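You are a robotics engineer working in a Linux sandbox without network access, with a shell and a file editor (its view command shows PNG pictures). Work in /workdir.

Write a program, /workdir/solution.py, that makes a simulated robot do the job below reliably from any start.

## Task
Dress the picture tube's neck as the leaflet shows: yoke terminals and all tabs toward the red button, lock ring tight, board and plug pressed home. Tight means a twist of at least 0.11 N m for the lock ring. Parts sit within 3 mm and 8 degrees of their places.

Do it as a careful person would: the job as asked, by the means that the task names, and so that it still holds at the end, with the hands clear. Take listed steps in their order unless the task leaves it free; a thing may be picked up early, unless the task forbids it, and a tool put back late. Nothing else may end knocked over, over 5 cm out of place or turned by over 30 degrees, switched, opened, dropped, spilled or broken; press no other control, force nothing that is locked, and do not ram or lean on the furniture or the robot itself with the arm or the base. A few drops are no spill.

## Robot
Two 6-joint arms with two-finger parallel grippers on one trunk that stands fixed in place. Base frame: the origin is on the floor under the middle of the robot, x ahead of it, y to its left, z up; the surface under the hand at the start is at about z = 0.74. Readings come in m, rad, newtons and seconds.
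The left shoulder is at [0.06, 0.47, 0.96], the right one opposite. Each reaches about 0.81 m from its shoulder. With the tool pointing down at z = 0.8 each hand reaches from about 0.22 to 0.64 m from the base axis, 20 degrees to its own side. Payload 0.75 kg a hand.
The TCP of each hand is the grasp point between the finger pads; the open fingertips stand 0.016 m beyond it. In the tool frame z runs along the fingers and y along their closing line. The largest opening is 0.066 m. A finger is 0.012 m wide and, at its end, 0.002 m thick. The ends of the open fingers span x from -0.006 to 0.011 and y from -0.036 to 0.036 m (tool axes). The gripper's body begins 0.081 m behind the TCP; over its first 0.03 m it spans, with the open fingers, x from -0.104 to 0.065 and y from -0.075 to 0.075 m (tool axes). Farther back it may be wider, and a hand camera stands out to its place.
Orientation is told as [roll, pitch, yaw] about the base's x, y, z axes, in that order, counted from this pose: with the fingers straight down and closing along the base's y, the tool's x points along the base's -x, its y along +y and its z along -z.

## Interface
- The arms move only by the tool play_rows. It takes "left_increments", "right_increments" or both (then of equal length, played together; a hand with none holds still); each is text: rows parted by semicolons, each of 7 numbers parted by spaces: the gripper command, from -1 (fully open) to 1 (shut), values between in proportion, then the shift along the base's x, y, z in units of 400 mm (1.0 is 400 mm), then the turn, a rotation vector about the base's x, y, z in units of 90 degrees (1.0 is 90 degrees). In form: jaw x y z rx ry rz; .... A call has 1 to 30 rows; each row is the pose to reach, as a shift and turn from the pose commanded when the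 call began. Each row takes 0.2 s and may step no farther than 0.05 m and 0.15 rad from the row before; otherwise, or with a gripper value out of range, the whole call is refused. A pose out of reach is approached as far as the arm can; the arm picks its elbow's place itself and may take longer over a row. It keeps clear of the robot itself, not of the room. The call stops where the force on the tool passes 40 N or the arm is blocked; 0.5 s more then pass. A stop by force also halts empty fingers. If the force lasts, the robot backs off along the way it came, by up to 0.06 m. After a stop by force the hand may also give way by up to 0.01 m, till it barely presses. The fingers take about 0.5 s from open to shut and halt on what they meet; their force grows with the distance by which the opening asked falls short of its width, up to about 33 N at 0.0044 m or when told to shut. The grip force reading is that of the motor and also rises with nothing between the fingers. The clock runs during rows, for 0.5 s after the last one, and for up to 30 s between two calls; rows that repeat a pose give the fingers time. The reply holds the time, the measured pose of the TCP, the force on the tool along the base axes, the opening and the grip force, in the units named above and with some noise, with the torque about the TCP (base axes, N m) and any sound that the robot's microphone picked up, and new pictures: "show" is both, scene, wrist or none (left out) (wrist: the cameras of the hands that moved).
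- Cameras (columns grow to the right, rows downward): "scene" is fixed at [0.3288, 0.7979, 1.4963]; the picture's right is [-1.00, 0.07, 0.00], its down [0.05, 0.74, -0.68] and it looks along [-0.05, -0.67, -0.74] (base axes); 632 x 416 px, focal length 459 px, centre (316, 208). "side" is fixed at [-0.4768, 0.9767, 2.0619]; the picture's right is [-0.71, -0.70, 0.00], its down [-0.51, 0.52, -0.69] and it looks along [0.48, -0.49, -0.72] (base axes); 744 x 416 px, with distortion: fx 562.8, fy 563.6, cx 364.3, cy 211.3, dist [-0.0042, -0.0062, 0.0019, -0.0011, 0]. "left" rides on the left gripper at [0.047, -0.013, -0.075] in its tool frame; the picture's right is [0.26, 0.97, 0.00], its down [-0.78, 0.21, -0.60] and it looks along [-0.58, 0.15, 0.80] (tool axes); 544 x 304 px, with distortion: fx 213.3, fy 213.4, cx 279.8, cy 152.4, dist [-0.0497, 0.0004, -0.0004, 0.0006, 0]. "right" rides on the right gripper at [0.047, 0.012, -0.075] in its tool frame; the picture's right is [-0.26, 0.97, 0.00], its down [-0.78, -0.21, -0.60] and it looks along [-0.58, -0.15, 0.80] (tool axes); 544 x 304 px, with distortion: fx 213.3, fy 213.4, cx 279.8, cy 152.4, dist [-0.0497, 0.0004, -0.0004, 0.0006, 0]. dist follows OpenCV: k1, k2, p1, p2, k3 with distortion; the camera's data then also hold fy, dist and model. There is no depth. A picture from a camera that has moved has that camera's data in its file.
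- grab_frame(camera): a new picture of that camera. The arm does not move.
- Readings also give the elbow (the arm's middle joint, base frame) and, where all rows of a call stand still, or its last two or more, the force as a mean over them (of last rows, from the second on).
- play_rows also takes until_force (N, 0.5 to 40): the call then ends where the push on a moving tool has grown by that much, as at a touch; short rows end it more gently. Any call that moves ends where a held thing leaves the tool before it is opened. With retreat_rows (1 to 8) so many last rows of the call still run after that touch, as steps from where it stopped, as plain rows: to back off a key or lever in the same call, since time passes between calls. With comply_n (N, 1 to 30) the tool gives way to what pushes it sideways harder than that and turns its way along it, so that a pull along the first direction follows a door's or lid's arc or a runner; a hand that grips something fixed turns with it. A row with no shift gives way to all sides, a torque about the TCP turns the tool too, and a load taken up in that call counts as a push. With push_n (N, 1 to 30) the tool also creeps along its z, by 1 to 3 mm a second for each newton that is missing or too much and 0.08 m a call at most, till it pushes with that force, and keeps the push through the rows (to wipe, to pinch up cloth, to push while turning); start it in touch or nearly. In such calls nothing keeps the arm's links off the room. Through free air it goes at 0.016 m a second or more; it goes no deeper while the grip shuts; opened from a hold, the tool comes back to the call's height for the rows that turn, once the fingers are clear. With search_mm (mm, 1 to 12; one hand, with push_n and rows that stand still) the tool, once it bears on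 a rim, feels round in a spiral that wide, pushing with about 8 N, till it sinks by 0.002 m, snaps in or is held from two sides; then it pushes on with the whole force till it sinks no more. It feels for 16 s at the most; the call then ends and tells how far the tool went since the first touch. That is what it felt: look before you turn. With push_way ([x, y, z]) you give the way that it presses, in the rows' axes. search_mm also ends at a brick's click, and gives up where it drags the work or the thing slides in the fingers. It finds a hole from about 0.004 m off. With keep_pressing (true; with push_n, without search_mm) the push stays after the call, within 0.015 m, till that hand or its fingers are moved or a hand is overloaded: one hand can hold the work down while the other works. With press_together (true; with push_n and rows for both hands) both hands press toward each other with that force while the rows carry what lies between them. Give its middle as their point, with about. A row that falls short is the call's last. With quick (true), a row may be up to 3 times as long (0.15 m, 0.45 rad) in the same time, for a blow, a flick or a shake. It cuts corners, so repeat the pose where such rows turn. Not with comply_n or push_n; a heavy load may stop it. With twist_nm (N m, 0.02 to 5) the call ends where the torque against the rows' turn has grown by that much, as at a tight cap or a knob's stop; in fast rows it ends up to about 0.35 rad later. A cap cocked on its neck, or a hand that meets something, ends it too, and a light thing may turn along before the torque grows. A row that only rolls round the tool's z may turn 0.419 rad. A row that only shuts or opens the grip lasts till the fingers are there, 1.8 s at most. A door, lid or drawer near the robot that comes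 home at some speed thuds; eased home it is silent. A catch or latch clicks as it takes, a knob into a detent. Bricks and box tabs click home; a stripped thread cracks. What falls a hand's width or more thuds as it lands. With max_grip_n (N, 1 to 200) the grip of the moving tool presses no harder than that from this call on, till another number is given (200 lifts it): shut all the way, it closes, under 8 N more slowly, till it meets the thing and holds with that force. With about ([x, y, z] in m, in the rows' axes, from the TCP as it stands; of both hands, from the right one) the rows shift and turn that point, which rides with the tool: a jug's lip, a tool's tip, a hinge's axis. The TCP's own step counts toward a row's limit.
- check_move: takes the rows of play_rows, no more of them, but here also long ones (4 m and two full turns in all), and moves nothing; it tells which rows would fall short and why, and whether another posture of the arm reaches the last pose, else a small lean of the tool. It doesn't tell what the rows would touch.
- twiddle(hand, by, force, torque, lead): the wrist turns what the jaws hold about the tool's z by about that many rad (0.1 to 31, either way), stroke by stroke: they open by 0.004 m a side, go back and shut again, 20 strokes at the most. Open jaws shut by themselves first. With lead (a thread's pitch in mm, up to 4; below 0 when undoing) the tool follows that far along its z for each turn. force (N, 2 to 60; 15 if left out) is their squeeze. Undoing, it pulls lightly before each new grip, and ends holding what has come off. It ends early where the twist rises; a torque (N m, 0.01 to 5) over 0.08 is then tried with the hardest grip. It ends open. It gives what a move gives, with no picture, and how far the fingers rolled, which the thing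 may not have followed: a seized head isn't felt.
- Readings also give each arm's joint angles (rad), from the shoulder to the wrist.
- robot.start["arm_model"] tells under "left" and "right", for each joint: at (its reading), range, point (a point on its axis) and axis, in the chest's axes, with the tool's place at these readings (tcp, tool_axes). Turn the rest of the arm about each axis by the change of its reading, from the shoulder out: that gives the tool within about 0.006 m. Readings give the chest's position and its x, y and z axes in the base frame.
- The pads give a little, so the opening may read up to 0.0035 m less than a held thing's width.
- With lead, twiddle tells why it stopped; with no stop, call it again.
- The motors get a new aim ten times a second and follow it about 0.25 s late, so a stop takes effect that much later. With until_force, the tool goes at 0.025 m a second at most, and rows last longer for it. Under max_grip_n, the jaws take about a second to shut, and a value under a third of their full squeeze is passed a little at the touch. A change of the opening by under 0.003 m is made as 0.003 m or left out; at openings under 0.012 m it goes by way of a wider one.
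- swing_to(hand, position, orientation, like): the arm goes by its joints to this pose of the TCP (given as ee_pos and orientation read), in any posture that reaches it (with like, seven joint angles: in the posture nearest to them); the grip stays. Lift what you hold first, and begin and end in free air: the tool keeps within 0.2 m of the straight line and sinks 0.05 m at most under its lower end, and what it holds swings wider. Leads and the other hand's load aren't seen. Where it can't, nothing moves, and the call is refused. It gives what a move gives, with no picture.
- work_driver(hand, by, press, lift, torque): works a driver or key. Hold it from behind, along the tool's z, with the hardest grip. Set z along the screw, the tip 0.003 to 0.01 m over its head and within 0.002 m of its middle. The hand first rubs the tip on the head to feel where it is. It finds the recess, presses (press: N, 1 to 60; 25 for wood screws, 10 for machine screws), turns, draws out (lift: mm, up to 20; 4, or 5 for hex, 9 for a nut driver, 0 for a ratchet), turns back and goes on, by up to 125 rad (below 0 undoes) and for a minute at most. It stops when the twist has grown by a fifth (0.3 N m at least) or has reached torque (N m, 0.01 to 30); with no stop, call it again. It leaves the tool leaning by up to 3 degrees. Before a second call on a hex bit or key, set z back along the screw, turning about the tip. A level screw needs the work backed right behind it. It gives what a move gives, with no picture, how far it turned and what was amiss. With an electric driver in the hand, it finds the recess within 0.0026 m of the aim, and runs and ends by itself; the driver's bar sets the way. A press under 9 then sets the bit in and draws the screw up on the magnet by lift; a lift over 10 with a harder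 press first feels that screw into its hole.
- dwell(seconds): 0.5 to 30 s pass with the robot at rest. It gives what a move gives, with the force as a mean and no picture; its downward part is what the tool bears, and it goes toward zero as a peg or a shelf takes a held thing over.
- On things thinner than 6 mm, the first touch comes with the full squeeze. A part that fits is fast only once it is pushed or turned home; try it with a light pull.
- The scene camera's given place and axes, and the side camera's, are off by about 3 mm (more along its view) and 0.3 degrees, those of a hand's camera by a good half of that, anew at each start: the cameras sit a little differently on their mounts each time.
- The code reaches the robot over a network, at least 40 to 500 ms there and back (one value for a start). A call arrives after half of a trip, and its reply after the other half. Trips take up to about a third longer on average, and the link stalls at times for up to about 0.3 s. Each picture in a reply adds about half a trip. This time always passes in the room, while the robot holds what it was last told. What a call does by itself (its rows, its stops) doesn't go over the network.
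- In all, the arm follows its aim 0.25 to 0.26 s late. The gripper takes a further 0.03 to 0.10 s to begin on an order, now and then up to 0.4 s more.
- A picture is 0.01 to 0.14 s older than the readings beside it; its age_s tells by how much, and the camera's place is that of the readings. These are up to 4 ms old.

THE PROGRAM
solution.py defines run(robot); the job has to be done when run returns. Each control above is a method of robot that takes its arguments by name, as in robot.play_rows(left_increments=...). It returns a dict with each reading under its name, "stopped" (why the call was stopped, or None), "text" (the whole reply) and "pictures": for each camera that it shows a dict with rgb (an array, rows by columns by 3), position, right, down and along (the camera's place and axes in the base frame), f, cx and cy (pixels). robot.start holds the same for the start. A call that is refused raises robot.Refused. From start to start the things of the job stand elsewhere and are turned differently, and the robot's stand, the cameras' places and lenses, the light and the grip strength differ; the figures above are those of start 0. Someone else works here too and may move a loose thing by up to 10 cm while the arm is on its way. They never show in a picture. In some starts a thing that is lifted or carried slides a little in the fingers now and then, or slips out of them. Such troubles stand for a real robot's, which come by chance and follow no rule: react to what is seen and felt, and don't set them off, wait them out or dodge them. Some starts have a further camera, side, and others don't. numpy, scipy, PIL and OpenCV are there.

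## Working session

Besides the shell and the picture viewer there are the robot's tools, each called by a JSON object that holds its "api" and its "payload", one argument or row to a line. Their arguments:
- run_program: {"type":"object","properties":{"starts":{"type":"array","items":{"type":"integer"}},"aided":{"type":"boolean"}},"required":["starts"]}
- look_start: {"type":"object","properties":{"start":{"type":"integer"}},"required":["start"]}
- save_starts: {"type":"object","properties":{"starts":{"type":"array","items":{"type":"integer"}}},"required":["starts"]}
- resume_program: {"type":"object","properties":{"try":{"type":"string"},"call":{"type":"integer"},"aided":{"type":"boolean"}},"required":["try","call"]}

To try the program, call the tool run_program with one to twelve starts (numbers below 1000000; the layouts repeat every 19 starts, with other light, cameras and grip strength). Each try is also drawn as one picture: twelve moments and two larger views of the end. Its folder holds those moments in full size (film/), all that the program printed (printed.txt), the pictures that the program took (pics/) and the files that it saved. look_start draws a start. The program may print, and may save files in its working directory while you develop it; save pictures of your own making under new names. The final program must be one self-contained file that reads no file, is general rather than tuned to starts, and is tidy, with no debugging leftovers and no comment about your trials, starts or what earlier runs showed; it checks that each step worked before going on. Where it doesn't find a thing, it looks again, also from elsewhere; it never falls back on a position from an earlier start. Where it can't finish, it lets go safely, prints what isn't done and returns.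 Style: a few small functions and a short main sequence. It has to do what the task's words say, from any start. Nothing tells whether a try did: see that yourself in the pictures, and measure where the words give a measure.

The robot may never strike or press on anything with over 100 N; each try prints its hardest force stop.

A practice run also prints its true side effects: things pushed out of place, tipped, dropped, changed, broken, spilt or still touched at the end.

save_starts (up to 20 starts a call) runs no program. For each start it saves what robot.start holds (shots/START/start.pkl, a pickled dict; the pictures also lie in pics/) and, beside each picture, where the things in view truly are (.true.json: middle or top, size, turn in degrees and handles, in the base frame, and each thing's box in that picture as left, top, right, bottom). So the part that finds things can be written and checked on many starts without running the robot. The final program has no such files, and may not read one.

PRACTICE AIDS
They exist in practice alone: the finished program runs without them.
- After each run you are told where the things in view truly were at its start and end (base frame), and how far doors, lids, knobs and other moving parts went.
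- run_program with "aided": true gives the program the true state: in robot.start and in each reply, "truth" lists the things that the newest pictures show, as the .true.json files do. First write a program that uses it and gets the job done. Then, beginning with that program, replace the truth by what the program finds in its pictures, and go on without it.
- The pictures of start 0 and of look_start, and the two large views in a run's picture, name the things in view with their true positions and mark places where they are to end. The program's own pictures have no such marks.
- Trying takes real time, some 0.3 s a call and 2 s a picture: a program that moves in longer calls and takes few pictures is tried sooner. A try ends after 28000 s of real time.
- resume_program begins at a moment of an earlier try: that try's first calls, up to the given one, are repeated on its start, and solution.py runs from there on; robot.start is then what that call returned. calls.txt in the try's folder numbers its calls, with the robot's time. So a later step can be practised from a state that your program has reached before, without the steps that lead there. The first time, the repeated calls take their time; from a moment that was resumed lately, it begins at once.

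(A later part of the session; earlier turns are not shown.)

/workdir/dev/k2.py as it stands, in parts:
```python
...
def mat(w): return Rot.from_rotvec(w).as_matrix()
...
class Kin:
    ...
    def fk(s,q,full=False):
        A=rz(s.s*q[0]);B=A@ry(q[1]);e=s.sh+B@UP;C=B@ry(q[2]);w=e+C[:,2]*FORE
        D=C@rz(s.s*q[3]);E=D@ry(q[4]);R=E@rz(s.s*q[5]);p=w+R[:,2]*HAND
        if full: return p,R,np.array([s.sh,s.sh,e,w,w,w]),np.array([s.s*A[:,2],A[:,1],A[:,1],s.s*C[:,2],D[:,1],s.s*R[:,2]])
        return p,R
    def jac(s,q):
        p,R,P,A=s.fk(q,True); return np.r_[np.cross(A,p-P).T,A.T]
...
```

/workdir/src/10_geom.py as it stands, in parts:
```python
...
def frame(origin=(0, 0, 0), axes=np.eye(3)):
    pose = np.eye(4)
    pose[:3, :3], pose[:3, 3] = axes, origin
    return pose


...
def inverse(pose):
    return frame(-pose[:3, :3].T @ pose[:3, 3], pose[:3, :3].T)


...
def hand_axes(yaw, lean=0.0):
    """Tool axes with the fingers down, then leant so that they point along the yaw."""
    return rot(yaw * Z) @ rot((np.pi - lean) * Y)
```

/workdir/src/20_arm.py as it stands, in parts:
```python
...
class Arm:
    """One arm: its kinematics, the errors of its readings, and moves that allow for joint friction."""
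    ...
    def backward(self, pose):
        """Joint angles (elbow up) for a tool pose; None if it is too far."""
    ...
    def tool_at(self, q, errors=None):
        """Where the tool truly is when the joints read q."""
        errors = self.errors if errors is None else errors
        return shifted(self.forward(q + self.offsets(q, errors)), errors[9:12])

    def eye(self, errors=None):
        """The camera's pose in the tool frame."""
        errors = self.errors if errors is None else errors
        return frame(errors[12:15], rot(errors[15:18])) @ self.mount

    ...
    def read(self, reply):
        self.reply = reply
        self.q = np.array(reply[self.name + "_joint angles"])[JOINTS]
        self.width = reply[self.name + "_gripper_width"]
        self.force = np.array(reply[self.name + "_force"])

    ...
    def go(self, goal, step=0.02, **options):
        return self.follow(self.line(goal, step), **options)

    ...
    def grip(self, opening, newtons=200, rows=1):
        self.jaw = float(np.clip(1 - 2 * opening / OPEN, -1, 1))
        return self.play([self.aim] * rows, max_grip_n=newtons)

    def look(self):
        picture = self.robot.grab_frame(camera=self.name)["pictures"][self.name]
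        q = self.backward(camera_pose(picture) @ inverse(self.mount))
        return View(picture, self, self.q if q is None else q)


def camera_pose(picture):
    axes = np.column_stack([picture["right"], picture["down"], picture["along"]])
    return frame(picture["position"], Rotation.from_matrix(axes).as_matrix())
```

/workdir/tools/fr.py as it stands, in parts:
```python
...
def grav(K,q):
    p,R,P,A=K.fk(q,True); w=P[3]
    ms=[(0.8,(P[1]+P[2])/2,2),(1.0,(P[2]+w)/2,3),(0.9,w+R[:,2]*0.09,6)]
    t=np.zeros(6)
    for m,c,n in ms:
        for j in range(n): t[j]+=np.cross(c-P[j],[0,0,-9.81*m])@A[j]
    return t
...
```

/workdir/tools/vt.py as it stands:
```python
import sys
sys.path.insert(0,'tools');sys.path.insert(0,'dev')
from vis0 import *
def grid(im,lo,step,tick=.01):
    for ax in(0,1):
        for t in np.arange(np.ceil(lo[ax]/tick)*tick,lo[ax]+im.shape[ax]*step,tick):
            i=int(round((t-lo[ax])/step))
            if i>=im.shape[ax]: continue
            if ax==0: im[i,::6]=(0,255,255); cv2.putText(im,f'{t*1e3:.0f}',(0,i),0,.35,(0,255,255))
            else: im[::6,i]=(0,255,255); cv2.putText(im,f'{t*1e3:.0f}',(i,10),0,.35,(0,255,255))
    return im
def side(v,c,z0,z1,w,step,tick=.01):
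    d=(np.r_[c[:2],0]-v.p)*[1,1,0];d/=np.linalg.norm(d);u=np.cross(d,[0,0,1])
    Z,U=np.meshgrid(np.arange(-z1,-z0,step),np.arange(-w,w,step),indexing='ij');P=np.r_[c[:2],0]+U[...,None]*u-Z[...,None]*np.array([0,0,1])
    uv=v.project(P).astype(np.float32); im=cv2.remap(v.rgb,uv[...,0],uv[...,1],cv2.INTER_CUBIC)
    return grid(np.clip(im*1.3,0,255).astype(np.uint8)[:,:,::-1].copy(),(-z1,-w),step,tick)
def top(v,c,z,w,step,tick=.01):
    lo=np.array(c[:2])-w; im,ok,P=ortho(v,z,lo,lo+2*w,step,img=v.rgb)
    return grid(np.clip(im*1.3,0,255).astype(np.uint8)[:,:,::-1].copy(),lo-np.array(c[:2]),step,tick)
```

```bash
cd /workdir
cat > tools/l7.py <<'EOF'
import sys,pickle,json,glob
sys.path.insert(0,'/workdir/tools');sys.path.insert(0,'/workdir/dev')
import vt
from vis0 import View as V0
from PIL import Image
exec(open('/workdir/src/10_geom.py').read()+open('/workdir/src/20_arm.py').read())
np.set_printoptions(precision=2,suppress=True,linewidth=220)
st=pickle.load(open('/workdir/shots/8/start.pkl','rb'))
class R: start=st
A={h:Arm(R,h) for h in('left','right')}
cal=pickle.load(open('/workdir/v/cal8.pkl','rb'))
for h in A: A[h].errors=cal[h]
def load(f):
    pic=json.load(open(f[:-4]+'.json')); pic['rgb']=np.array(Image.open(f).convert('RGB'))
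    a=A['left' if 'left' in f else 'right']; q=a.backward(camera_pose(pic)@inverse(a.mount)); C=a.tool_at(q)@a.eye()
    v=V0(pic); v.p=C[:3,3]; v.R=C[:3,:3]; return v
EOF
cat > tools/g1.py <<'EOF'
from l7 import *
print(cal)
d='runs/007_start8/pics/'
ims=[vt.side(load(d+f+'.png'),(.375,0),.895,.945,.02,.0001,.005) for f in('024_left','040_left','057_left','136_right','144_right','152_right','032_left','065_left')]
cv2.imwrite('v/a.png',np.vstack([np.hstack(ims[:4]),np.hstack(ims[4:])]))
EOF
python tools/g1.py
```

```text
{'left': array([-0.01, -0.01,  0.01,  0.03, -0.01,  0.02, -0.  ,  0.  ,  0.  ,  0.  ,  0.  , -0.  , -0.  ,  0.  ,  0.  , -0.  , -0.  , -0.  ]), 'right': array([-0.01, -0.  , -0.01,  0.04,  0.06,  0.04, -0.  , -0.  , -0.  ,  0.01, -0.  , -0.  , -0.  ,  0.  ,  0.  , -0.  , -0.  ,  0.  ])}
```

View /workdir/v/a.png

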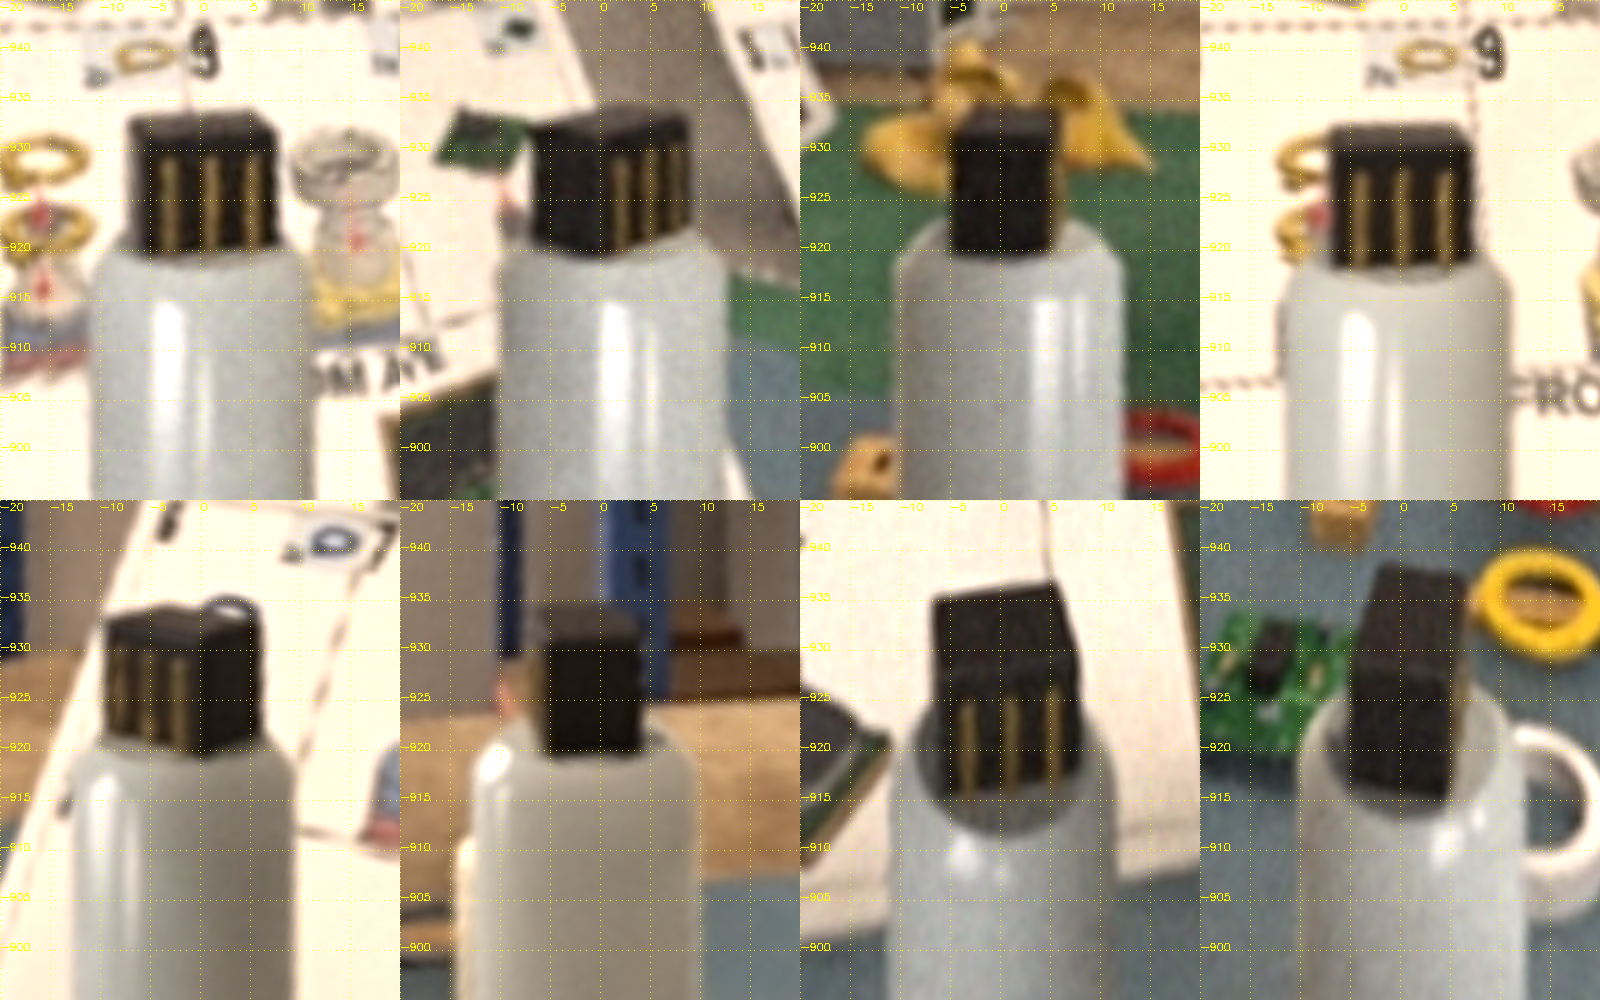

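```bash
cd /workdir; python - <<'EOF'
import json
for s in (8,0,6):
    for t in json.load(open(f'shots/{s}/pics/000_scene.true.json')) if True else []:
        pass
EOF
ls shots/8 shots/8/pics; python - <<'EOF'
import json,glob
for s in (8,0,6,3):
    f=glob.glob(f'/workdir/shots/{s}/**/*scene*.true.json',recursive=True)[0]
    d=json.load(open(f))
    d=d if isinstance(d,list) else list(d.values())[0]
    for t in d:
        if any(k in t['name'] for k in('yoke','neck board','plug','picture tube')): print(s,t)
EOF
cat > tools/g1.py <<'EOF'
from l7 import *
d='runs/007_start8/pics/'
yaw=np.radians(-45+90); c=np.array([.384,.19])+.0025*np.array([np.cos(yaw),np.sin(yaw)])
ims=[vt.side(load(d+f+'.png'),c,.745,.845,.04,.00016,.005) for f in('107_left','113_left','121_left')]
ims2=[vt.top(load(d+f+'.png'),c,.834,.04,.00016,.005) for f in('091_left','099_left')]+[vt.side(load(d+'074_left.png'),(.375,0),.79,.87,.04,.00016,.005)]
ims2=[i[:500,:500] for i in ims2];ims=[i[:,:500] for i in ims]
cv2.imwrite('v/a.png',np.vstack([np.hstack(ims),np.hstack(ims2)]))
EOF
python tools/g1.py
```

```text
shots/8:
pics
start.pkl

shots/8/pics:
000_left.json
000_left.png
000_left.true.json
000_right.json
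000_right.png
000_right.true.json
000_scene.json
000_scene.png
000_scene.true.json
000_side.json
000_side.png
000_side.true.jsonTraceback (most recent call last):
  File "<stdin>", line 6, in <module>
TypeError: 'float' object is not iterable
```

View /workdir/v/a.png

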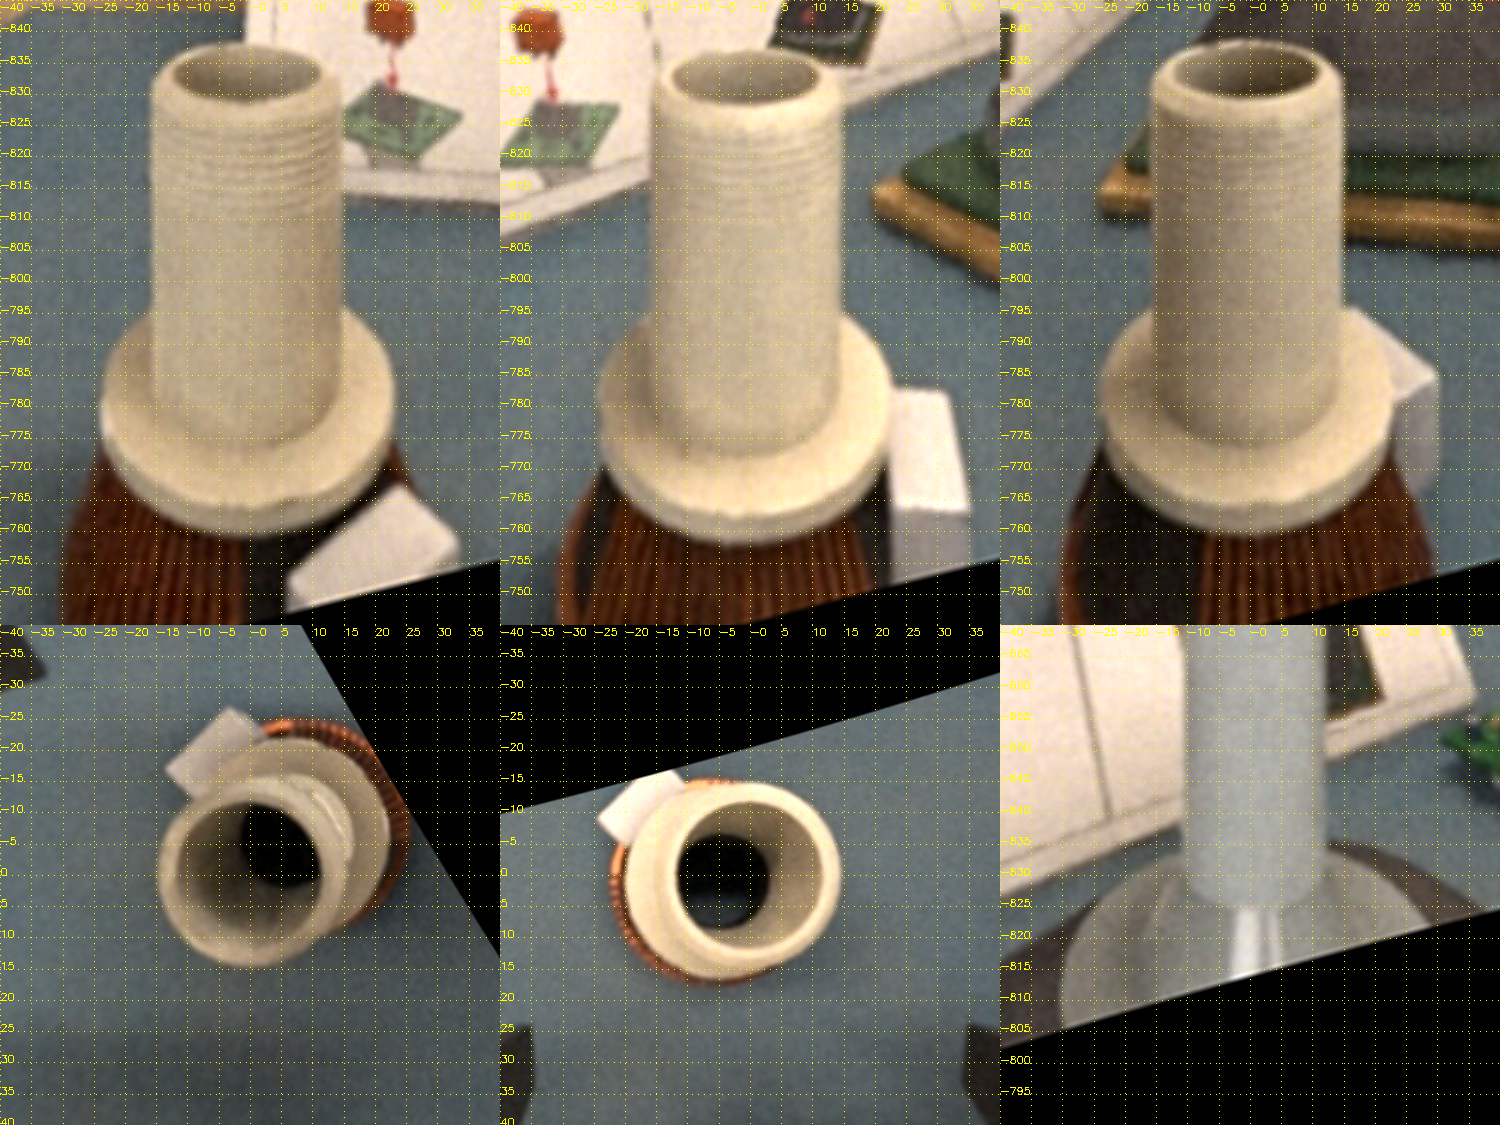

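```bash
cd /workdir
cat tools/fr.py; python tools/fr.py; head -c 1500 shots/8/pics/000_scene.true.json
```

```text
import sys,pickle,glob
sys.path.insert(0,'/workdir/dev')
from k2 import *
from scipy.optimize import least_squares
np.set_printoptions(precision=1,suppress=True,linewidth=200)
def grav(K,q):
    p,R,P,A=K.fk(q,True); w=P[3]
    ms=[(0.8,(P[1]+P[2])/2,2),(1.0,(P[2]+w)/2,3),(0.9,w+R[:,2]*0.09,6)]
    t=np.zeros(6)
    for m,c,n in ms:
        for j in range(n): t[j]+=np.cross(c-P[j],[0,0,-9.81*m])@A[j]
    return t
if __name__=='__main__':
 for f in sys.argv[1:]:
  st,L=pickle.load(open(f,'rb'))
  for h in('left','right'):
    K=Kin(h); D=[x for x in L if x[0]==h]
    qc=np.array([x[1] for x in D]);q=np.array([x[2][h+'_joint angles'] for x in D])[:,J]
    tau=np.array([K.jac(a).T@np.r_[x[2][h+'_force'],x[2][h+'_ft_torque']] for a,x in zip(q,D)])
    dq=np.diff(q,axis=0); sg=np.sign(dq)*(abs(dq)>0.003)
    G=np.array([grav(K,a) for a in q])[1:]
    Ji=[np.linalg.inv(K.jac(a)) for a in qc]; Rs=[K.fk(a)[1] for a in qc]
    def lag(x): return (np.array([a+j@np.r_[x[:3],R@x[3:6]] for a,j,R in zip(qc,Ji,Rs)])-q)[1:]
    def res(x): return np.r_[((lag(x)-sg*(x[6:12]+x[24:30]*abs(G))-x[12:18]-G*x[18:24])*abs(sg)).ravel()*1e3,x[12:18]*300,x[18:]*30]
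    r=least_squares(res,np.zeros(30),loss='soft_l1')
    e=res(r.x)[:-18].reshape(-1,6)
    print(f,h,'init',r.x[:6]*1e3,'half',r.x[6:12]*1e3,'bias',r.x[12:18]*1e3,'\n   sag',r.x[18:24]*1e3,'gf',r.x[24:]*1e3,'res',e.std(0), st[h+'_orientation'])
    if h=='left' and 'start8' in f:
        for k in range(0,22): print(q[k+1].round(2),(dq[k]*1e3).astype(int),e[k],tau[k+1],G[k,[1,2,4]])
{"time_s": 0.0, "things": [{"name": "rubber cushion", "centre": [0.285, 0.16, 0.759], "size": [0.054, 0.054, 0.006], "yaw": -90.0, "tilt": 0, "foot_top_z": [0.756, 0.762], "box": [234, 283, 268, 312]}, {"name": "deflection yoke", "centre": [0.384, 0.19, 0.791], "size": [0.056, 0.061, 0.086], "yaw": -45.0, "tilt": 0, "foot_top_z": [0.748, 0.834], "box": [185, 236, 222, 290]}, {"name": "magnet ring", "centre": [0.365, -0.31, 0.758], "size": [0.044, 0.055, 0.004], "yaw": -90.0, "tilt": 0, "foot_top_z": [0.756, 0.76], "box": [391, 158, 415, 173]}, {"name": "magnet ring", "centre": [0.29, 0.24, 0.758], "size": [0.044, 0.055, 0.004], "yaw": 90.0, "tilt": 0, "foot_top_z": [0.756, 0.76], "box": [196, 309, 225, 336]}, {"name": "spacer ring", "centre": [0.37, 0.315, 0.757], "size": [0.041, 0.041, 0.003], "yaw": -90.0, "tilt": 0, "foot_top_z": [0.756, 0.759], "box": [129, 306, 156, 328]}, {"name": "magnet ring", "centre": [0.28, -0.235, 0.758], "size": [0.044, 0.055, 0.004], "yaw": -90.0, "tilt": 0, "foot_top_z": [0.756, 0.76], "box": [397, 190, 423, 207]}, {"name": "magnet ring", "centre": [0.28, 0.315, 0.758], "size": [0.044, 0.055, 0.004], "yaw": -90.0, "tilt": 0, "foot_top_z": [0.756, 0.76], "box": [153, 337, 184, 366]}, {"name": "spacer ring", "centre": [0.285, -0.16, 0.757], "size": [0.041, 0.041, 0.003], "yaw": -90.0, "tilt": 0, "foot_top_z": [0.756, 0.759], "box": [373, 207, 394, 222]}, {"name":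 "magnet ring", "centre": [0.29, -0.31, 0.758], "size": [0.044, 0.055, 0.004], "yaw":
```

```bash
cd /workdir; cat > tools/fr2.py <<'EOF'
import sys,pickle,glob
sys.path.insert(0,'/workdir/dev');sys.path.insert(0,'/workdir/tools')
from pose import *
from fr import grav
MP={'left':np.array([.0467,-.0124,-.0755]),'right':np.array([.0467,.0124,-.0755])}
MR={'left':mat(np.radians([-31.15,-23.97,72.45])),'right':mat(np.radians([-25.7,-33.37,100.8]))}
np.set_printoptions(precision=1,suppress=True,linewidth=200)
for f in ['runs/006_start8/L.pkl','runs/006_start1/L.pkl']:
  st,L=pickle.load(open(f,'rb'))
  for h in('left','right'):
    K=Kin(h); D=[x for x in L if x[0]==h]
    qc=np.array([x[1] for x in D]);q=np.array([x[2][h+'_joint angles'] for x in D])[:,J]
    tau=np.array([K.jac(a).T@np.r_[x[2][h+'_force'],x[2][h+'_ft_torque']] for a,x in zip(q,D)])
    dq=np.diff(q,axis=0); sg=np.sign(dq)*(abs(dq)>0.003)
    G=np.array([grav(K,a) for a in q])[1:]
    Ji=[np.linalg.inv(K.jac(a)) for a in qc]; Rs=[K.fk(a)[1] for a in qc]
    def lag(x): return (np.array([a+j@np.r_[x[:3],R@x[3:6]] for a,j,R in zip(qc,Ji,Rs)])-q)[1:]
    def res(x): return np.r_[((lag(x)-sg*(x[6:12]+x[24:30]*abs(G))-x[12:18]-G*x[18:24])*abs(sg)).ravel()*1e3,x[12:18]*300,x[18:]*30]
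    r=least_squares(res,np.zeros(30),loss='soft_l1')
    e=res(r.x)[:-18].reshape(-1,6)
    print(f,h,'init',r.x[:6]*1e3,'half',r.x[6:12]*1e3,'bias',r.x[12:18]*1e3,'\n   sag',r.x[18:24]*1e3,'gf',r.x[24:]*1e3,'res',e.std(0),'mad',np.median(abs(e),0), 'G',G.mean(0),G.std(0))
    lg=lag(r.x)*1e3
    for j in range(6):
        A_=np.c_[tau[1:,j],np.ones(len(G)),G[:,j]]; c=np.linalg.lstsq(A_,lg[:,j],rcond=None)[0]; print('     j',j,'lag vs tau,1,G',c,'res %.2f'%(lg[:,j]-A_@c).std())
    if h=='left' and '8' in f:
        for j in (1,2):
            o=np.argsort(G[:,j]); print(j); print(np.c_[G[o,j],dq[o,j]*1e3,lg[o,j],tau[1:][o,j]][::2].T)
EOF
python tools/fr2.py
```

```text
runs/006_start8/L.pkl left init [ -0.4  -1.1   8.9  15.6 -17.    2.3] half [3.9 1.4 1.7 2.3 2.9 7.2] bias [ 2.5 -4.9  7.7  0.6 -1.1 -0. ] 
   sag [ -0.   -2.1  -3.5 -15.1 -10.4  -0. ] gf [ 0.   1.5  1.7  8.  -5.3  0. ] res [1.9 2.2 2.7 2.4 2.8 3.1] mad [1.5 0.8 1.7 1.9 1.8 2.1] G [ 0.   6.4  3.8  0.   0.  -0. ] [0.  1.6 0.3 0.1 0.1 0. ]
     j 0 lag vs tau,1,G [-3.5  2.3  0. ] res 4.28
     j 1 lag vs tau,1,G [ 0.6 -9.5 -1.4] res 11.00
     j 2 lag vs tau,1,G [-3.8  9.4 -3.8] res 3.84
     j 3 lag vs tau,1,G [ -5.9   0.3 -23.8] res 3.74
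     j 4 lag vs tau,1,G [  0.8  -1.4 -10.7] res 3.55
     j 5 lag vs tau,1,G [-69.7  -0.5  -0. ] res 4.27
1
[[   4.5    4.7    4.7    4.8    4.9    5.     5.1    5.1    5.2    5.3    5.4    5.5    5.5    5.6    5.8    5.9    6.     6.3    6.3    6.3    6.4    6.5    6.7    7.2    7.8    8.6    8.7    9.
     9.3    9.6    9.7]
 [-616.     5.   -10.   -25.     5.   145.    20.   -68.     5.  -147.     7.  -312.   -27.   -83.     1.   -18.   128.     0.    -5.    18.    79.    24.    16.     0.     0.   487.  -163.   -27.
    -2.   199.   157. ]
 [ -22.5   -2.6  -25.   -23.4  -10.5   -6.5   -5.2  -21.5   -7.5  -25.8   -8.6  -28.3  -24.9  -29.2   -4.2  -28.2   -6.1  -28.7  -29.1   -6.5   -9.9   -6.3   -9.3  -32.   -29.5   -8.2  -36.9  -34.4
   -21.8   -8.4   -8.6]
 [   0.1    0.4    0.     0.4   -0.7   -0.8   -1.2    1.     0.3    0.3   -0.7   -0.2    1.2    0.5   -0.8   -0.2   -0.8    0.2   -0.3    0.6    0.2    0.3   -0.6    0.2    0.     0.6   -0.5    1.2
     0.7    1.7    1.6]]
2
[[   3.4    3.4    3.5    3.5    3.5    3.5    3.5    3.5    3.5    3.6    3.6    3.6    3.7    3.7    3.7    3.8    3.8    3.8    3.8    3.9    3.9    3.9    3.9    3.9    4.     4.1    4.1    4.1
     4.1    4.2    4.3]
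 [ 292.    -7.    20.    -6.   -12.   226.    51.    19.   -51.  -138.    12.   -13.    -9.    26.   181.   -41.   -88.  -279.  -199.   -22.  -108.     3.   -14.  -418.   356.  -393.   653.  -337.
   180.  -661.    28. ]
 [   6.8  -12.4    0.4  -12.4  -10.3    2.7    2.8    7.1  -11.8  -16.3    1.4   -9.4  -10.1    0.3    4.    -8.7  -14.1  -10.5  -12.6  -14.2  -18.     0.1  -11.6  -16.9    2.5  -20.3    0.8  -16.8
    13.3  -19.    -0.4]
 [  -1.9    2.2   -0.6    1.1    2.3   -2.    -1.8   -2.3    2.5    2.1   -1.     1.3    2.    -2.2   -2.1    2.2    2.4    2.     2.1    2.4    0.8   -1.     0.6    1.9   -3.     3.4   -1.8    3.5
    -3.5    2.5    0.9]]
runs/006_start8/L.pkl right init [  0.8   1.    9.3 -18.8 -13.1   0.9] half [3.1 1.8 4.1 2.2 1.5 6.4] bias [-1.4  0.1 -3.3  1.9  1.6 -0. ] 
   sag [-0.  -2.3 -1.9 -9.6  3.4 -0. ] gf [-0.   1.3  1.   5.9 15.4  0. ] res [1.8 4.1 2.7 2.5 2.9 3.4] mad [1.4 1.3 1.2 1.6 1.7 2.2] G [ 0.   6.3  3.8  0.   0.  -0. ] [0.  1.5 0.3 0.1 0.1 0. ]
     j 0 lag vs tau,1,G [-1.2 -1.1  0. ] res 3.47
     j 1 lag vs tau,1,G [ -0.2 -13.3  -0.2] res 9.69
     j 2 lag vs tau,1,G [-3.6 -3.6 -1.8] res 3.78
     j 3 lag vs tau,1,G [ -3.1   1.8 -20.4] res 3.68
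     j 4 lag vs tau,1,G [ 0.2  0.7 -3. ] res 3.97
     j 5 lag vs tau,1,G [-80.9   0.1  -0. ] res 3.70
runs/006_start1/L.pkl left init [  0.6  -1.5   6.3   8.1 -18.5   4.3] half [5.8 2.9 3.4 2.  2.1 6.6] bias [ 3.6  3.9  4.9 -0.5 -2.2 -0. ] 
   sag [  0.   -2.7  -3.6 -14.9  -4.8   0. ] gf [ 0.   1.2  1.2  8.  14.5  0. ] res [2.4 4.  3.6 2.5 2.9 3.9] mad [1.6 1.7 1.7 1.5 1.9 2.3] G [ 0.   5.9  3.7  0.   0.  -0. ] [0.  1.3 0.3 0.1 0.1 0. ]
     j 0 lag vs tau,1,G [-8.2  3.9  0. ] res 5.49
     j 1 lag vs tau,1,G [-1.5 -4.8 -1.3] res 10.41
     j 2 lag vs tau,1,G [-4.   9.2 -4.7] res 4.13
     j 3 lag vs tau,1,G [  1.   -0.4 -26.1] res 3.69
     j 4 lag vs tau,1,G [ 1.2 -2.7 -8.7] res 4.42
     j 5 lag vs tau,1,G [-73.7  -0.3  -0. ] res 4.94
runs/006_start1/L.pkl right init [ -1.8  -0.   11.8 -24.2 -11.5  -4.1] half [ 3.1 10.9 35.   4.4  3.4  7. ] bias [ 3.1 -3.6 -0.4  0.1  0.5 -0. ] 
   sag [ -0.   -2.7  -1.  -13.2  -5.8  -0. ] gf [  0.    0.1  -7.1 -14.2 -13.6   0. ] res [2.3 4.3 6.8 2.4 5.1 2.7] mad [1.6 0.7 2.4 1.6 2.6 1.8] G [0.  8.3 4.  0.  0.  0. ] [0.  1.3 0.2 0.1 0.1 0. ]
     j 0 lag vs tau,1,G [-2.8  3.3  0. ] res 3.67
     j 1 lag vs tau,1,G [ -1.1 -29.    0.5] res 11.45
     j 2 lag vs tau,1,G [-2.7 15.3 -5.1] res 7.61
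     j 3 lag vs tau,1,G [  0.6  -0.  -20.3] res 3.94
     j 4 lag vs tau,1,G [-0.3  0.1  3.4] res 5.62
     j 5 lag vs tau,1,G [-72.9   0.1   0. ] res 3.21
```

```bash
cd /workdir; ls runs/004_start15; python - <<'EOF'
import json,glob
for s in range(19):
    d={}
    for f in glob.glob(f'/workdir/shots/{s}/pics/*.true.json'):
        for t in json.load(open(f))['things']: d[t['name']]=t
    tb=d['picture tube']['centre']
    print(s,tb[:2],*[f"| {k[-5:]} {d[k]['centre'][0]-tb[0]:.3f} {d[k]['centre'][1]-tb[1]:.3f} {d[k]['centre'][2]} y{d[k]['yaw']:.0f} t{d[k]['tilt']} {d[k]['size'] if k[0]=='s' else ''}" for k in('deflection yoke','lock ring','neck board','spark gap plug') if k in d])
EOF
cat > tools/g1.py <<'EOF'
from l7 import *
d='runs/007_start8/pics/'
c=(.455,-.18)
ims=[vt.top(load(d+f+'.png'),c,z,.03,.00012,.005)[:500,:500] for f in('168_right',) for z in(.762,.767,.773)]
ims2=[vt.side(load(d+'176_right.png'),c,.735,.795,.03,.00012,.005)]+[vt.top(load(d+'176_right.png'),c,z,.03,.00012,.005) for z in(.762,.773)]
ims2=[i[:500,:500] for i in ims2]
cv2.imwrite('v/a.png',np.vstack([np.hstack(ims),np.hstack(ims2)]))
EOF
python tools/g1.py
```

```text
brd0.pkl
brd0.png
brd1.pkl
brd1.png
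brd2.pkl
brd2.png
calls.txt
cush0.pkl
cush0.png
film
film.png
lock0.pkl
lock0.png
pics
plug0.pkl
plug0.png
plug1.pkl
plug1.png
plug2.pkl
plug2.png
printed.txt
ring0.pkl
ring0.png
ring1.pkl
ring1.png
solution.py
top0.pkl
top0.png
top1.pkl
top1.png
top2.pkl
top2.png
top3.pkl
top3.png
yoke0.pkl
yoke0.png
yoke1.pkl
yoke1.png
yoke2.pkl
yoke2.png
0 [0.425, 0.15] |  yoke 0.042 0.222 0.791 y-158 t0  |  ring 0.011 -0.139 0.754 y-136 t0  | board 0.080 -0.180 0.76 y-90 t0  |  plug -0.047 -0.296 0.754 y138 t90 [0.02, 0.012, 0.024]
1 [0.425, 0.1] |  yoke 0.053 0.197 0.791 y-19 t0  |  ring -0.005 -0.160 0.754 y-90 t0  | board 0.067 -0.187 0.76 y-45 t0  |  plug 0.031 -0.262 0.754 y141 t90 [0.02, 0.012, 0.024]
2 [0.375, 0.1] |  yoke 0.091 0.305 0.791 y-177 t0  |  ring 0.044 -0.143 0.754 y-99 t0  | board 0.056 -0.209 0.76 y-86 t0  |  plug -0.082 -0.373 0.746 y99 t90 [0.02, 0.012, 0.024]
3 [0.375, 0.0] |  yoke 0.035 0.233 0.791 y-5 t0  |  ring -0.122 -0.091 0.754 y-146 t0  | board 0.053 -0.135 0.76 y-94 t0  |  plug -0.019 -0.357 0.754 y158 t90 [0.02, 0.012, 0.024]
4 [0.375, 0.2] |  yoke 0.051 0.216 0.791 y31 t0  |  ring -0.005 -0.160 0.754 y-90 t0  | board 0.062 -0.195 0.76 y132 t0  |  plug 0.005 -0.343 0.754 y-82 t90 [0.02, 0.012, 0.024]
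5 [0.375, 0.0] |  yoke 0.003 0.228 0.791 y-142 t0  |  ring -0.118 -0.042 0.754 y-116 t0  | board 0.059 -0.176 0.76 y104 t0  |  plug -0.034 -0.388 0.746 y-11 t90 [0.02, 0.012, 0.024]
6 [0.375, 0.0] |  yoke 0.071 0.374 0.789 y120 t16  |  ring -0.122 -0.019 0.754 y-53 t0  | board 0.083 -0.210 0.76 y41 t0  |  plug 0.048 -0.344 0.754 y-179 t90 [0.02, 0.012, 0.024]
7 [0.375, 0.15] |  yoke 0.071 0.346 0.791 y65 t0  |  ring -0.028 -0.158 0.754 y-111 t0  | board 0.052 -0.143 0.76 y-47 t0  |  plug 0.135 -0.305 0.754 y178 t90 [0.02, 0.012, 0.024]
8 [0.375, 0.0] |  yoke 0.009 0.190 0.791 y-45 t0  |  ring -0.005 -0.160 0.754 y-90 t0  | board 0.080 -0.180 0.76 y-90 t0  |  plug 0.029 -0.335 0.754 y92 t90 [0.02, 0.012, 0.024]
9 [0.375, 0.0] |  yoke -0.006 0.166 0.791 y81 t0  |  ring -0.118 -0.051 0.754 y-167 t0  | board 0.079 -0.212 0.76 y73 t0  |  plug -0.044 -0.366 0.751 y0 t123 [0.02, 0.012, 0.024]
10 [0.375, 0.0] |  yoke 0.000 0.221 0.791 y67 t0  |  ring -0.114 -0.033 0.754 y171 t0  | board 0.080 -0.180 0.76 y-90 t0  |  plug -0.128 -0.367 0.752 y42 t106 [0.02, 0.012, 0.024]
11 [0.325, 0.05] |  yoke 0.012 0.243 0.791 y-121 t0  |  ring -0.014 -0.136 0.754 y165 t0  | board 0.080 -0.180 0.76 y-90 t0  |  plug -0.045 -0.340 0.754 y40 t90 [0.02, 0.012, 0.024]
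12 [0.375, -0.1] |  yoke 0.049 0.204 0.791 y-83 t0  |  ring -0.029 -0.138 0.754 y103 t0  | board 0.057 -0.200 0.76 y95 t0  |  plug -0.125 -0.263 0.754 y-85 t90 [0.02, 0.012, 0.024]
13 [0.375, 0.0] |  yoke 0.068 0.318 0.791 y-173 t0  |  ring -0.121 -0.098 0.754 y118 t0  | board 0.063 -0.168 0.76 y153 t0  |  plug 0.100 -0.359 0.754 y-176 t90 [0.02, 0.012, 0.024]
14 [0.425, 0.15] |  yoke 0.008 0.228 0.791 y81 t0  |  ring 0.136 -0.246 0.754 y6 t0  | board 0.039 -0.147 0.76 y-169 t0  |  plug -0.047 -0.371 0.75 y-138 t73 [0.02, 0.012, 0.024]
15 [0.425, 0.1] |  yoke 0.070 0.328 0.791 y145 t0  |  ring -0.005 -0.160 0.754 y-90 t0  | board 0.080 -0.180 0.76 y-90 t0  |  plug 0.073 -0.347 0.754 y-120 t90 [0.02, 0.012, 0.024]
16 [0.375, 0.0] |  yoke 0.067 0.261 0.791 y-11 t0  |  ring -0.005 -0.160 0.754 y-90 t0  | board 0.084 -0.202 0.76 y159 t0  |  plug -0.035 -0.380 0.746 y-165 t90 [0.02, 0.012, 0.024]
17 [0.425, 0.15] |  yoke 0.016 0.215 0.791 y-92 t0  |  ring 0.008 -0.169 0.754 y-109 t0  | board 0.080 -0.180 0.76 y-90 t0  |  plug 0.046 -0.331 0.754 y49 t90 [0.02, 0.012, 0.024]
18 [0.375, 0.0] |  yoke 0.027 0.202 0.791 y55 t0  |  ring 0.018 -0.163 0.754 y165 t0  | board 0.080 -0.180 0.76 y-90 t0  |  plug -0.107 -0.285 0.758 y-156 t113 [0.02, 0.012, 0.024]
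```

View /workdir/v/a.png

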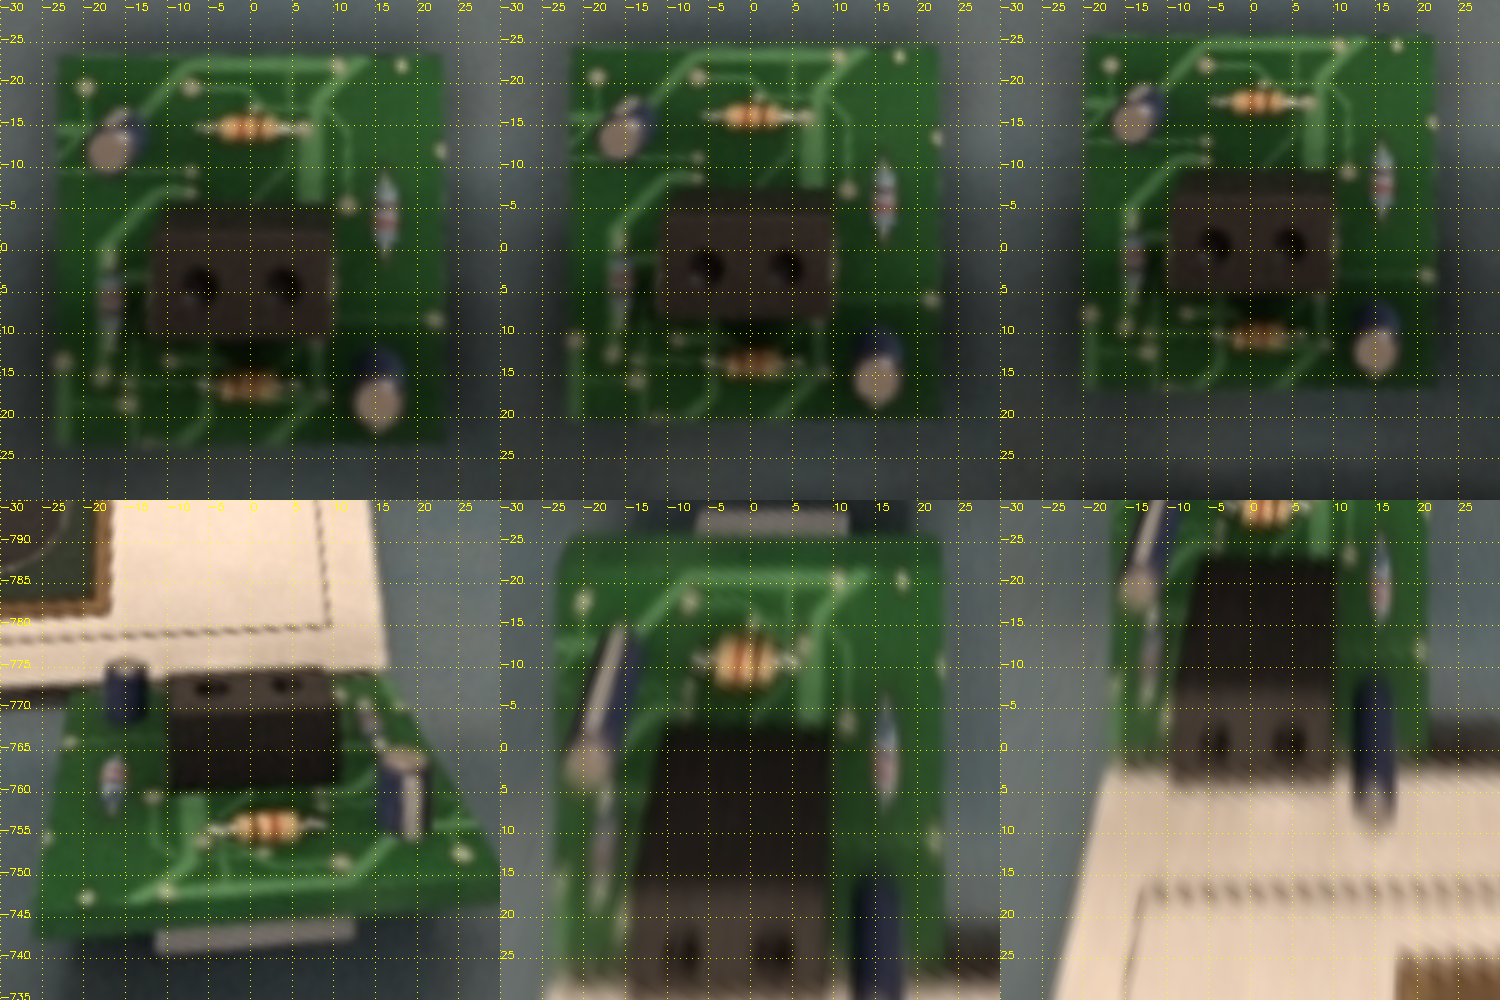

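```bash
cd /workdir
python - <<'EOF'
from PIL import Image
import numpy as np,cv2
ims=[]
for f in('plug0','plug1','plug2'):
    im=np.array(Image.open(f'runs/004_start15/{f}.png').convert('RGB')); L=np.log(im+6.)
    m=((L[...,0]-L[...,1]>.6)&(L[...,1]-L[...,2]>.7)).astype(np.uint8)
    n,lab,st,c=cv2.connectedComponentsWithStats(m); k=1+st[1:,4].argmax(); x,y=c[k].astype(int)
    p=np.pad(im,((60,60),(60,60),(0,0))); ims.append(cv2.resize(p[y+10:y+110,x+10:x+110][::-1,::-1],None,fx=5,fy=5,interpolation=cv2.INTER_CUBIC))
a=np.hstack(ims)
b=[np.array(Image.open(f'runs/003_start3/leaf{i}.png').convert('RGB').rotate(180).resize((750,419))) for i in(4,5,6,7)]
Image.fromarray(np.vstack([np.clip(a*1.3,0,255).astype(np.uint8),np.hstack(b[:2]),np.hstack(b[2:])])).save('v/a.png')
EOF
```

```text
(no output)
```

View /workdir/v/a.png

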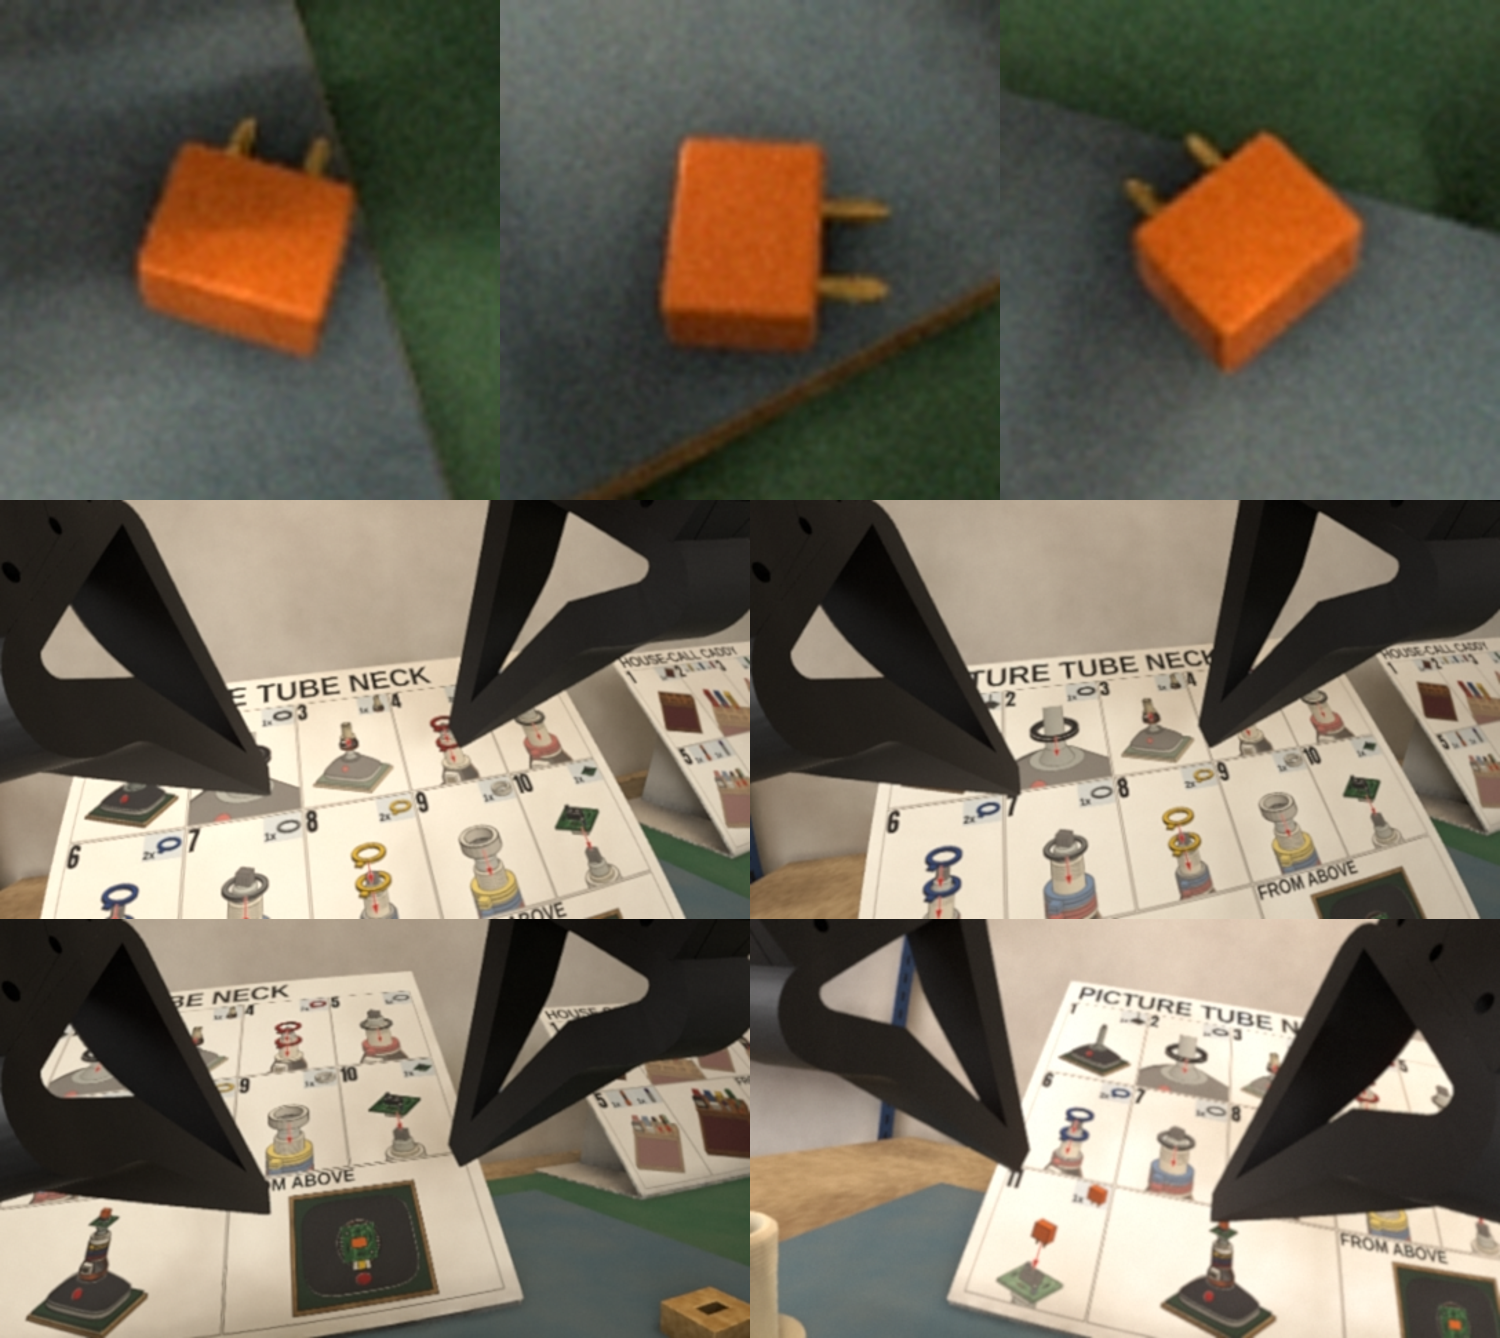

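```bash
cd /workdir
cat > dev/m3.py <<'EOF'
import pickle
class View:
    def __init__(s,pic,arm,q): s.pic=pic;s.q=q;s.arm=arm.name
def run(robot):
    np.set_printoptions(precision=3,suppress=True,linewidth=200)
    A={h:Arm(robot,h) for h in('left','right')}; out=[]
    cal=pickle.load(open('/workdir/v/cal8.pkl','rb'))
    for h,a in A.items(): a.errors=cal[h]
    L,R=A['left'],A['right']
    def shot(tag):
        v=L.look(); w=R.look(); out.append((tag,v.pic,L.tool_at(v.q)@L.eye(),R.tool_at(w.q),w.pic,R.eye(),R.width,L.tool_at(v.q))); pickle.dump(out,open('M.pkl','wb'))
    def aimed(pt,yaw,lean,off):
        Rr=hand_axes(yaw,lean); return frame(np.array(pt)-Rr@np.array(off),Rr)
    R.go(frame((.33,-.2,1.02),hand_axes(0,0)))
    L.go(frame((.33,.2,1.05),hand_axes(-.5,.3)))
    L.go(frame((.33,.08,1.09),hand_axes(-1.57,.95)))
    R.go(frame((.33,-.12,1.0),hand_axes(0,0)))
    shot('side')
    for yaw in(.78,1.57,3.14):
        R.go(frame((.33,-.12,1.0),hand_axes(yaw,0))); shot('yaw')
    L.go(frame((.33,.0,1.03),hand_axes(-1.57,.95))); R.grip(.03,rows=4); shot('near')
    for yaw in(1.57,0):
        R.go(frame((.33,-.12,1.0),hand_axes(yaw,0))); shot('near')
    for o in(.066,.05,.045,.02,.01,0): R.grip(o,rows=4); shot('open'); print(o,R.width)
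    import time
    r=robot.swing_to(hand='right',position=[.33,-.3,.95],orientation=[0,0,0]); print(r['text'])
    r=robot.swing_to(hand='right',position=[.33,-.35,.95],orientation=[0,-.8,0]); print(r['text'])
EOF
cat src/10_geom.py src/20_arm.py dev/m3.py > solution.py
```

```text
(no output)
```

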